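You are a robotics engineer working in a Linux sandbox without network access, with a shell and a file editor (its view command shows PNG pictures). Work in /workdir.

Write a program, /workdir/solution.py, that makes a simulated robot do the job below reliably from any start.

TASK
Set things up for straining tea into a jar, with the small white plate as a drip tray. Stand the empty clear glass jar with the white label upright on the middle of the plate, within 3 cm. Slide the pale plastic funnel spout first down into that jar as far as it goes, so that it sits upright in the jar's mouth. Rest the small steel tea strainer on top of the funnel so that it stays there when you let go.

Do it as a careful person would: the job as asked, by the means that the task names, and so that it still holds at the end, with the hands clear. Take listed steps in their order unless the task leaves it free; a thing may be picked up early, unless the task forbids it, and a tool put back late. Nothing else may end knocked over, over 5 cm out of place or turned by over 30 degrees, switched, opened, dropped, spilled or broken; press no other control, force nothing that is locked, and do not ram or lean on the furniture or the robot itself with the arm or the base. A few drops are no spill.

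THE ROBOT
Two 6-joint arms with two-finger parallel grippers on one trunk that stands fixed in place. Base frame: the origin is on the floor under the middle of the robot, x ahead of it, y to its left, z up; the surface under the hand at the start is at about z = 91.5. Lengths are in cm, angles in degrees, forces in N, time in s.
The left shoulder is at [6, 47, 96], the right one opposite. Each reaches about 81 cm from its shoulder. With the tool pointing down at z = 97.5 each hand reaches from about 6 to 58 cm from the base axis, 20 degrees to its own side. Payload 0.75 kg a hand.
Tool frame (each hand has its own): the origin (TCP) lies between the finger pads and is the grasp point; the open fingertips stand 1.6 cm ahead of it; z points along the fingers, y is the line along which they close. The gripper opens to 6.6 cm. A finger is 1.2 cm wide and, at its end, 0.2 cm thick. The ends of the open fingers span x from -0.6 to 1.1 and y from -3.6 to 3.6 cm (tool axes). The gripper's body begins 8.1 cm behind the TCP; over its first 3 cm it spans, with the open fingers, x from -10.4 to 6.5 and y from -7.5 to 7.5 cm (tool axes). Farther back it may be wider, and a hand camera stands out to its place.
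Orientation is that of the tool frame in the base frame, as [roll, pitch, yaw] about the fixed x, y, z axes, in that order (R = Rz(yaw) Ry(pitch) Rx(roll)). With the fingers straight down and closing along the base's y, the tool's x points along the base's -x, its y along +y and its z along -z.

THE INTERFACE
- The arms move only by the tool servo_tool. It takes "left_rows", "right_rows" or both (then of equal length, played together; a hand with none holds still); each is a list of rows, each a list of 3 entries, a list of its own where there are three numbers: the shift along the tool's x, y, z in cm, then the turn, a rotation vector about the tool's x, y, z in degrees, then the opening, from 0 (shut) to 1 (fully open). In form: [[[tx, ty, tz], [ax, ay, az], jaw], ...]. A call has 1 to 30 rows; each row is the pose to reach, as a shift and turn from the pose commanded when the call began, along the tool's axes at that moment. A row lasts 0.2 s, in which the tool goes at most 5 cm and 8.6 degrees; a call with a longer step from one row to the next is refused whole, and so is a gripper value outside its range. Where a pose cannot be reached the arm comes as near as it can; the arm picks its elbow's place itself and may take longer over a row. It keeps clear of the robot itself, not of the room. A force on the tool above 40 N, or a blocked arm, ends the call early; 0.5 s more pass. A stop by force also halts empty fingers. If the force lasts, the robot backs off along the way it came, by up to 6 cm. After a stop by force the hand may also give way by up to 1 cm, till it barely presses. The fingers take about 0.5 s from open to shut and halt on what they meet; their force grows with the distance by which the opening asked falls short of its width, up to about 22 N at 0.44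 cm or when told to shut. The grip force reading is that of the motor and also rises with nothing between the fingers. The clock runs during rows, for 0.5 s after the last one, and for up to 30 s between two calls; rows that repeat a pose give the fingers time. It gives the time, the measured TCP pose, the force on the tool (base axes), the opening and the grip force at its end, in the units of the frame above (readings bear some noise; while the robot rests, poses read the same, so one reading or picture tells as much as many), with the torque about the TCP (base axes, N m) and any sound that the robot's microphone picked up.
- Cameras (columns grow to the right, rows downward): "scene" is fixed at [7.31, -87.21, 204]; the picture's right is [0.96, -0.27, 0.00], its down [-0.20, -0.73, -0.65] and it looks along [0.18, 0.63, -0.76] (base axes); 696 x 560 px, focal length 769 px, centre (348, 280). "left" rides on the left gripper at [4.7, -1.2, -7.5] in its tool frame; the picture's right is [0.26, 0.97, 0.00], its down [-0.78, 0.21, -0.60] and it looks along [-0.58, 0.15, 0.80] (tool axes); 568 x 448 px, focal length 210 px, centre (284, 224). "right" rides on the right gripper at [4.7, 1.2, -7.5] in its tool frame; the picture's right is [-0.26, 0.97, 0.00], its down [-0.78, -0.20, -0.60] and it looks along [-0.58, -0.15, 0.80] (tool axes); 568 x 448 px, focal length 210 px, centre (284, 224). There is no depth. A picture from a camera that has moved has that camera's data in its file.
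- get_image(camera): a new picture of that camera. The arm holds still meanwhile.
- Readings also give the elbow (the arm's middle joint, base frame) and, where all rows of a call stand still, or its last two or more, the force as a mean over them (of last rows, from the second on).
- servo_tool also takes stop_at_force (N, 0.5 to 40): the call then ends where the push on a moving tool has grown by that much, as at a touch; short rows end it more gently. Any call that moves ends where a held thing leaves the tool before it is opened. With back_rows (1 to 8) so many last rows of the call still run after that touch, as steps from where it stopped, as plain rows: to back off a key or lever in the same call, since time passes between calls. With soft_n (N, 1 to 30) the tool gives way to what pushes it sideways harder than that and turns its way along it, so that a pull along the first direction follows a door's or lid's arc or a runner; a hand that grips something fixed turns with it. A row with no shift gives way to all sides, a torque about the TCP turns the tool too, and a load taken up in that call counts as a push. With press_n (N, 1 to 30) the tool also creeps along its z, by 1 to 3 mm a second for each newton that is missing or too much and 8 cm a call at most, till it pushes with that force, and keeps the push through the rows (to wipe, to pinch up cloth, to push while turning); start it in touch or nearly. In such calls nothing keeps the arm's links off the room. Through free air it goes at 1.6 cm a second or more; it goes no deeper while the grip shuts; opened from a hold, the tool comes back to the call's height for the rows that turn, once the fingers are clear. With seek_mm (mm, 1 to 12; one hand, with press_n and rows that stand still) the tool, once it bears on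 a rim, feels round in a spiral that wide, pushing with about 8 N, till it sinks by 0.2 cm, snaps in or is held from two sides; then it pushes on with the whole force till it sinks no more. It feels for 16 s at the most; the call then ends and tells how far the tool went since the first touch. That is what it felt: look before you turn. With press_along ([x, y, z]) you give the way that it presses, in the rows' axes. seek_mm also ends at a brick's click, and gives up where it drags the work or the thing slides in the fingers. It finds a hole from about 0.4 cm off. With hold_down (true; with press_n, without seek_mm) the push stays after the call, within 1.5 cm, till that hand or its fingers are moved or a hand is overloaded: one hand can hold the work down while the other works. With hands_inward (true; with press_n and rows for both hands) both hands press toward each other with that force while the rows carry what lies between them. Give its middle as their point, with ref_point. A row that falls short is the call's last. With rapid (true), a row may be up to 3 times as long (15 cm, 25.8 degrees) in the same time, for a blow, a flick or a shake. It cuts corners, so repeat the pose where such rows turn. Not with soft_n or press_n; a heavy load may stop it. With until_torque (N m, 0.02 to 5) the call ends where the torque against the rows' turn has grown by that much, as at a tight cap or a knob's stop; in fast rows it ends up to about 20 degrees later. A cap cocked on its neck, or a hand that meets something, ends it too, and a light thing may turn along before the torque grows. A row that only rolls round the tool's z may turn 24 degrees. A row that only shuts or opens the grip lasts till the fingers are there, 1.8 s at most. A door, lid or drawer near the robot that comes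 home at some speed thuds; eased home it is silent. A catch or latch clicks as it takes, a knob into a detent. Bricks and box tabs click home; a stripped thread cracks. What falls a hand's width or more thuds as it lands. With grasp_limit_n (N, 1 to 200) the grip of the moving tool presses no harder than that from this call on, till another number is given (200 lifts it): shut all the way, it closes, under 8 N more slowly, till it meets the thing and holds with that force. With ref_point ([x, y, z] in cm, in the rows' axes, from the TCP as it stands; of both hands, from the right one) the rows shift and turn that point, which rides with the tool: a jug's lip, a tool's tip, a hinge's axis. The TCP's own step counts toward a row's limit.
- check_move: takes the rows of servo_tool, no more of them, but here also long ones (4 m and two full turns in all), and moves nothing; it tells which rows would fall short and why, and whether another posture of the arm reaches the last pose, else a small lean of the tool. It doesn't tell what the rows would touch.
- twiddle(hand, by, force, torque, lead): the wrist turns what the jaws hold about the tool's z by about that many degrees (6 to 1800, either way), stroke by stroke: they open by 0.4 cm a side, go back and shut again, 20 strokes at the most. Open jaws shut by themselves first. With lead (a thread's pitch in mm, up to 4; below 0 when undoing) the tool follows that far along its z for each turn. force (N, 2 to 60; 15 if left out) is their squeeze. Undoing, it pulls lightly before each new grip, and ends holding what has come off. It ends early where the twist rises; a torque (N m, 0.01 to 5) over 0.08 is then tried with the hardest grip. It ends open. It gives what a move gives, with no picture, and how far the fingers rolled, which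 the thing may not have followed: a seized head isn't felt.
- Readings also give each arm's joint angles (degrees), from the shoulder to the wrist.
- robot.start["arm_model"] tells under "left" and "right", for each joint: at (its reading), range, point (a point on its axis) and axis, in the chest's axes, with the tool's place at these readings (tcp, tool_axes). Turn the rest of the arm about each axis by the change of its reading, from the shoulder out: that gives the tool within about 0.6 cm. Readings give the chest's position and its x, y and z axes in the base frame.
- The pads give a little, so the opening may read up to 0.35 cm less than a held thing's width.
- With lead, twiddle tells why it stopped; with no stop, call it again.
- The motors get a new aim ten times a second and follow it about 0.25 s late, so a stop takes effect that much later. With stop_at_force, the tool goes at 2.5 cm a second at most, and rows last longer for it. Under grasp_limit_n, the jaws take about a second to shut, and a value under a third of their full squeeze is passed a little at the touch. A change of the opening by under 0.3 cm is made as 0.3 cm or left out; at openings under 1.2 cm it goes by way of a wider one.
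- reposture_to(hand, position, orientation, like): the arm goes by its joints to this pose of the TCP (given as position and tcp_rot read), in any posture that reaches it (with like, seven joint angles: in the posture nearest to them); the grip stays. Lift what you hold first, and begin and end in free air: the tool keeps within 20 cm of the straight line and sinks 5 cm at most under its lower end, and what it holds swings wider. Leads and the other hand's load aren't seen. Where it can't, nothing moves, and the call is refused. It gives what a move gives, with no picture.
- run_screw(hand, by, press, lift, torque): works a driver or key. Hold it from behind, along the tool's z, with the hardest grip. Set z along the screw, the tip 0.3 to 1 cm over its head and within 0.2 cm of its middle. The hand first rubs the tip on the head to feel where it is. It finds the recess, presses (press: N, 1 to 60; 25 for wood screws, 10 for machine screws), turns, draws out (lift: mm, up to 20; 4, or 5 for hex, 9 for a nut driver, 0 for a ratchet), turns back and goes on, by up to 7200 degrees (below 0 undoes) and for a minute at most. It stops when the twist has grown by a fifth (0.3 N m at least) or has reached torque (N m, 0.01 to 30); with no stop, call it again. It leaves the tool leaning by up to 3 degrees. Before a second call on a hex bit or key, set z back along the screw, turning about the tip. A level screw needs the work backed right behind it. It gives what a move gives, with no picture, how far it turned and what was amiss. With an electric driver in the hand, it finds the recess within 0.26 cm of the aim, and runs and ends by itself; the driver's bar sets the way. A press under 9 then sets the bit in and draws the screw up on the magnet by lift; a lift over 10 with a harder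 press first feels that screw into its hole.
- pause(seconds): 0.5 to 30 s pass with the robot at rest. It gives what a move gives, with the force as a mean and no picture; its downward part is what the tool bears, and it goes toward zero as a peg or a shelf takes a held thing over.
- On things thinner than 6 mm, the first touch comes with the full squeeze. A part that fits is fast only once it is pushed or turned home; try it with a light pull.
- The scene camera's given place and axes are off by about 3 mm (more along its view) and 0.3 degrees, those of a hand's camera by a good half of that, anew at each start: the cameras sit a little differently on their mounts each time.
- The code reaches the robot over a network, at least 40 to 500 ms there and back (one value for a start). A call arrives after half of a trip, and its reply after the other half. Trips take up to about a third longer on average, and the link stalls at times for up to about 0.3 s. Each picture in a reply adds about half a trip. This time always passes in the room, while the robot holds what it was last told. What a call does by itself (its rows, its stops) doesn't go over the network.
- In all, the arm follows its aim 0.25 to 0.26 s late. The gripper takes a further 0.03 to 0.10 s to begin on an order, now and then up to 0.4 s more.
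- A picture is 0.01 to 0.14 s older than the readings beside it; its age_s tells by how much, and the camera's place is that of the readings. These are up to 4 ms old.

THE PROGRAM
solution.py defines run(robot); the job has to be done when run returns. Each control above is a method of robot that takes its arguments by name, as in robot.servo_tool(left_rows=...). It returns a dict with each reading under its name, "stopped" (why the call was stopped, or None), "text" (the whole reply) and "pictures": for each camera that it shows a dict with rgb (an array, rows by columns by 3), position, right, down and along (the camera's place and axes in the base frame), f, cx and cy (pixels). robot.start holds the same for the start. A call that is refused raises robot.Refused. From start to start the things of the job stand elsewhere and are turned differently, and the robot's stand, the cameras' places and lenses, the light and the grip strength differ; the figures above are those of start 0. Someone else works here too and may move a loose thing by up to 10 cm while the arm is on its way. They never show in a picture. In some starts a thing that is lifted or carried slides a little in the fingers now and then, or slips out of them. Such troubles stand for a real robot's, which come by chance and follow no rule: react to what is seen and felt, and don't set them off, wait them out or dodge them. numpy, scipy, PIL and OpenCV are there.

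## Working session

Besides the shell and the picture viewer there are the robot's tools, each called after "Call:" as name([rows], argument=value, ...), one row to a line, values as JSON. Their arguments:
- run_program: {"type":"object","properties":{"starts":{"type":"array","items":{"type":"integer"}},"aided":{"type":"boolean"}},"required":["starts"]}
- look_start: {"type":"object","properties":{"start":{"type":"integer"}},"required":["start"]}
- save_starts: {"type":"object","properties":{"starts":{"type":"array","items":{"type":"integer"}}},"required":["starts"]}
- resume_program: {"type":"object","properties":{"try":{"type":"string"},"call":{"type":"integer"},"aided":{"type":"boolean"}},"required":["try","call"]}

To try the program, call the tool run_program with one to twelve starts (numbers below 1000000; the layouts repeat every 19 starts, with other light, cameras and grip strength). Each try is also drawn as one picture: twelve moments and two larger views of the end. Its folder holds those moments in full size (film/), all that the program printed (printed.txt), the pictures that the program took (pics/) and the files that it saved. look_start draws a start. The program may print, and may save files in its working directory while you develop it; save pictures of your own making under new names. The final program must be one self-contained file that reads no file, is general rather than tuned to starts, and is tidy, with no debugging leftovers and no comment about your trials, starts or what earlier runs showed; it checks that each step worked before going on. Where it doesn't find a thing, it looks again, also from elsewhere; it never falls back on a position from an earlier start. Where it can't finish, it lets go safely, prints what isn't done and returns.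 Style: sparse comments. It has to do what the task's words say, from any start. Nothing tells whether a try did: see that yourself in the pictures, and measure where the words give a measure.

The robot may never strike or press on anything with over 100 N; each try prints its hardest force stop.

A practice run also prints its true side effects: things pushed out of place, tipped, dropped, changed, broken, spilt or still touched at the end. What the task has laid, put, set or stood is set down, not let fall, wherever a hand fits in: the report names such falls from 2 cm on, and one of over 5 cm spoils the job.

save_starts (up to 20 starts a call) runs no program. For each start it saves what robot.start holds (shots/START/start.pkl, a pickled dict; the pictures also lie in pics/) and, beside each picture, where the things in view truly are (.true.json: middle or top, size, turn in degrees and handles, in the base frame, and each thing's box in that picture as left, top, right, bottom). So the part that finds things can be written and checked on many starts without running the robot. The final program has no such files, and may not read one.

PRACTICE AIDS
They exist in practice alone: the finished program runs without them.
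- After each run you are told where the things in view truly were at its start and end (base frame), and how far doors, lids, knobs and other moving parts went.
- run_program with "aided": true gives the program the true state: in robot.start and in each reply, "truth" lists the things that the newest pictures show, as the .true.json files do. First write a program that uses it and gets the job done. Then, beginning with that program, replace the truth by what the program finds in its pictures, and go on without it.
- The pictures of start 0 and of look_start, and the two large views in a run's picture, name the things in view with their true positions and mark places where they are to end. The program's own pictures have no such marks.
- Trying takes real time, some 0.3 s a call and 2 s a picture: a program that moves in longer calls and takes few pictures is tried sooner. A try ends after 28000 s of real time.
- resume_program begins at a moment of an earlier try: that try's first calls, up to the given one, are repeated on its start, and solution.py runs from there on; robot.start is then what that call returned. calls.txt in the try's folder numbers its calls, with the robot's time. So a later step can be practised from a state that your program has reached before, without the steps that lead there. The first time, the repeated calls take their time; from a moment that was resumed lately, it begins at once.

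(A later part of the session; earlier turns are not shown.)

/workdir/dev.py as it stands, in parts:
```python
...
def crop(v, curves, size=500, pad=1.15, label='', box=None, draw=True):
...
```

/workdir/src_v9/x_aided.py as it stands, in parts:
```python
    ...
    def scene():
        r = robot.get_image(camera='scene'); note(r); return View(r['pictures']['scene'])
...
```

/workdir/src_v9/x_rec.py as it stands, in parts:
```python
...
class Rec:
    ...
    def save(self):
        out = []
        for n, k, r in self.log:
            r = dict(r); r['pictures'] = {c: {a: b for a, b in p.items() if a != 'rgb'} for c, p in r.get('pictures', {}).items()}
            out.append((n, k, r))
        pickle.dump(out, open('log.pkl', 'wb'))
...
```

View /workdir/runs/056_start163/film.png

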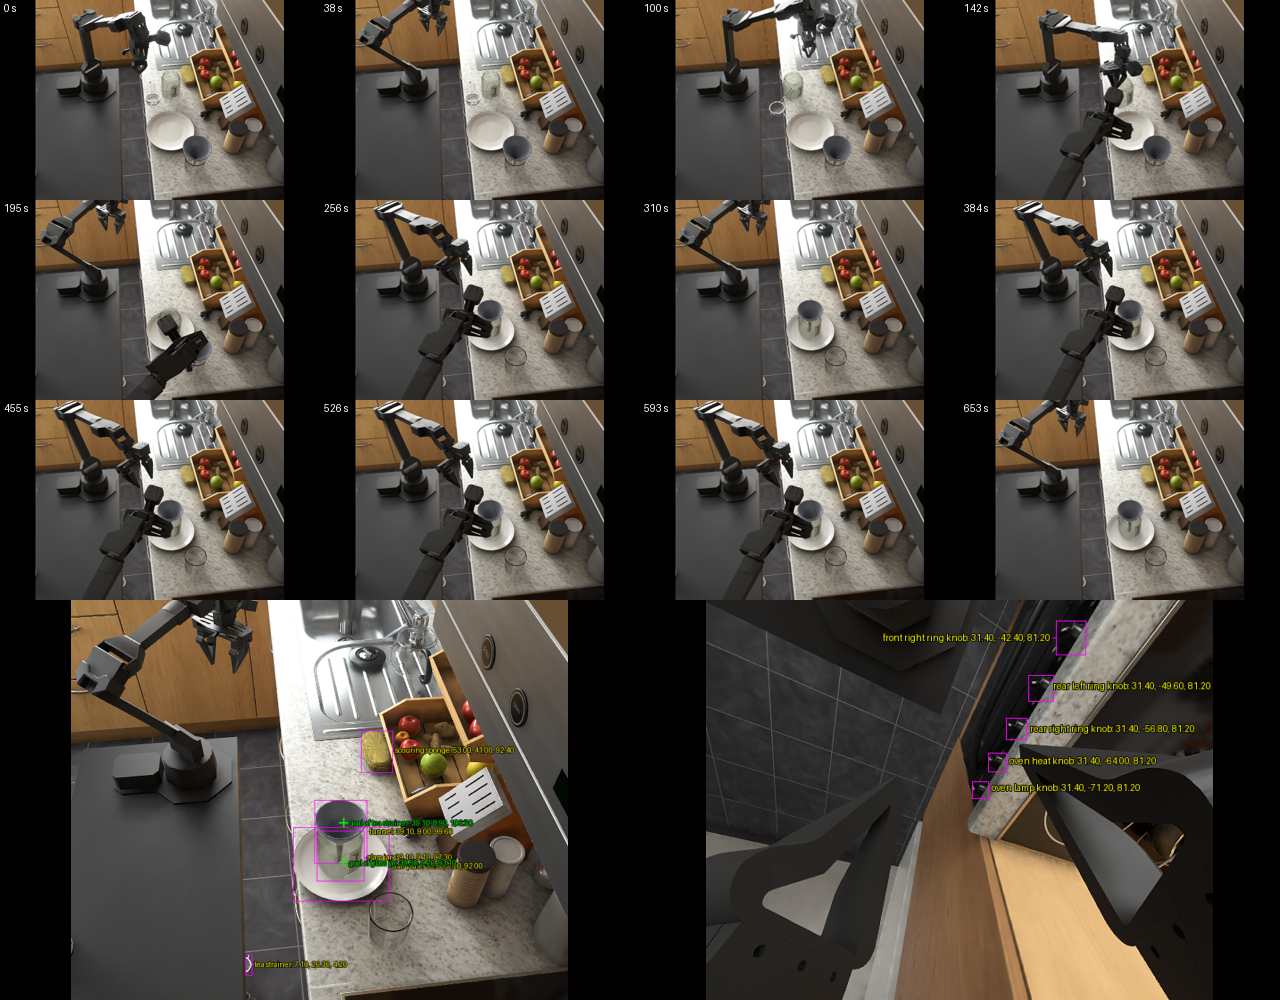

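```bash
cd /workdir && P=runs/056_start163/pics; ls $P/*.png | sed -n 14,34p | xargs -n1 basename | tr '\n' ' '; python3 - <<'E'
from PIL import Image
import glob
fs=sorted(glob.glob('runs/056_start163/pics/*scene.png'))
sel=[f for f in fs if 35<=int(f.split('/')[-1][:3])<=75][:8]; print(sel)
W=Image.new('RGB',(4*450,2*480))
for i,f in enumerate(sel): W.paste(Image.open(f).crop((210,90,510,410)).resize((450,480)),(450*(i%4),480*(i//4)))
W.save('pics/m.png')
E
```

```text
028_scene.png 030_left.png 031_scene.png 034_left.png 035_scene.png 041_left.png 042_scene.png 048_left.png 051_left.png 052_scene.png 055_left.png 056_scene.png 058_left.png 059_scene.png 061_left.png 062_scene.png 068_left.png 069_scene.png 073_left.png 074_right.png 075_scene.png ['runs/056_start163/pics/035_scene.png', 'runs/056_start163/pics/042_scene.png', 'runs/056_start163/pics/052_scene.png', 'runs/056_start163/pics/056_scene.png', 'runs/056_start163/pics/059_scene.png', 'runs/056_start163/pics/062_scene.png', 'runs/056_start163/pics/069_scene.png', 'runs/056_start163/pics/075_scene.png']
```

View /workdir/pics/m.png

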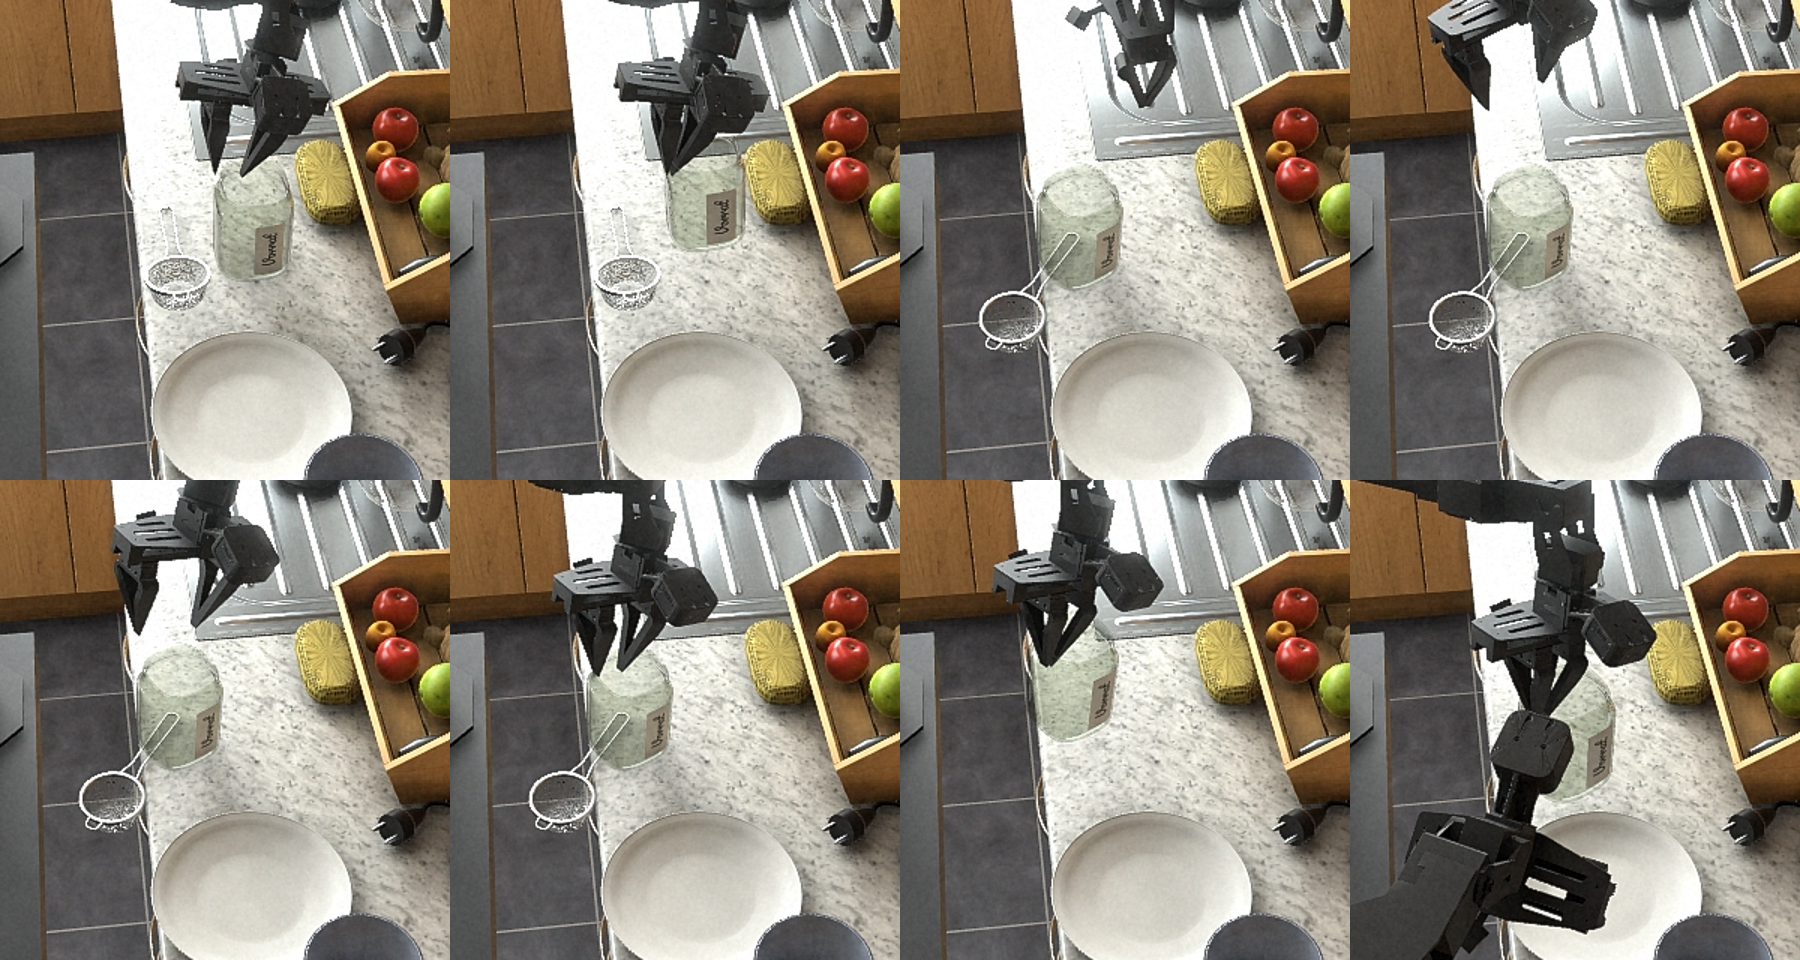

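```bash
cd /workdir && cmp solution.py final_v6.py && echo "identical to tested build" && python3 -m py_compile solution.py && echo compiles && wc -l solution.py && grep -nE "open\(|np\.load|pickle|imread|imwrite|\.save\(|truth|TODO|debug" solution.py; echo "--- imports"; grep -nE "^(import|from) " solution.py; echo "--- comments"; grep -nE "#" solution.py | head -60
```

```text
identical to tested build
compiles
1262 solution.py
--- imports
3:from contextlib import suppress
4:from itertools import product, takewhile
6:import cv2
7:import numpy as np
8:from scipy.optimize import least_squares
9:from scipy.spatial.transform import Rotation
--- comments
241:# Outlines of the fingers in the left hand's picture, shut and open, for a focal length of 210 px.
```

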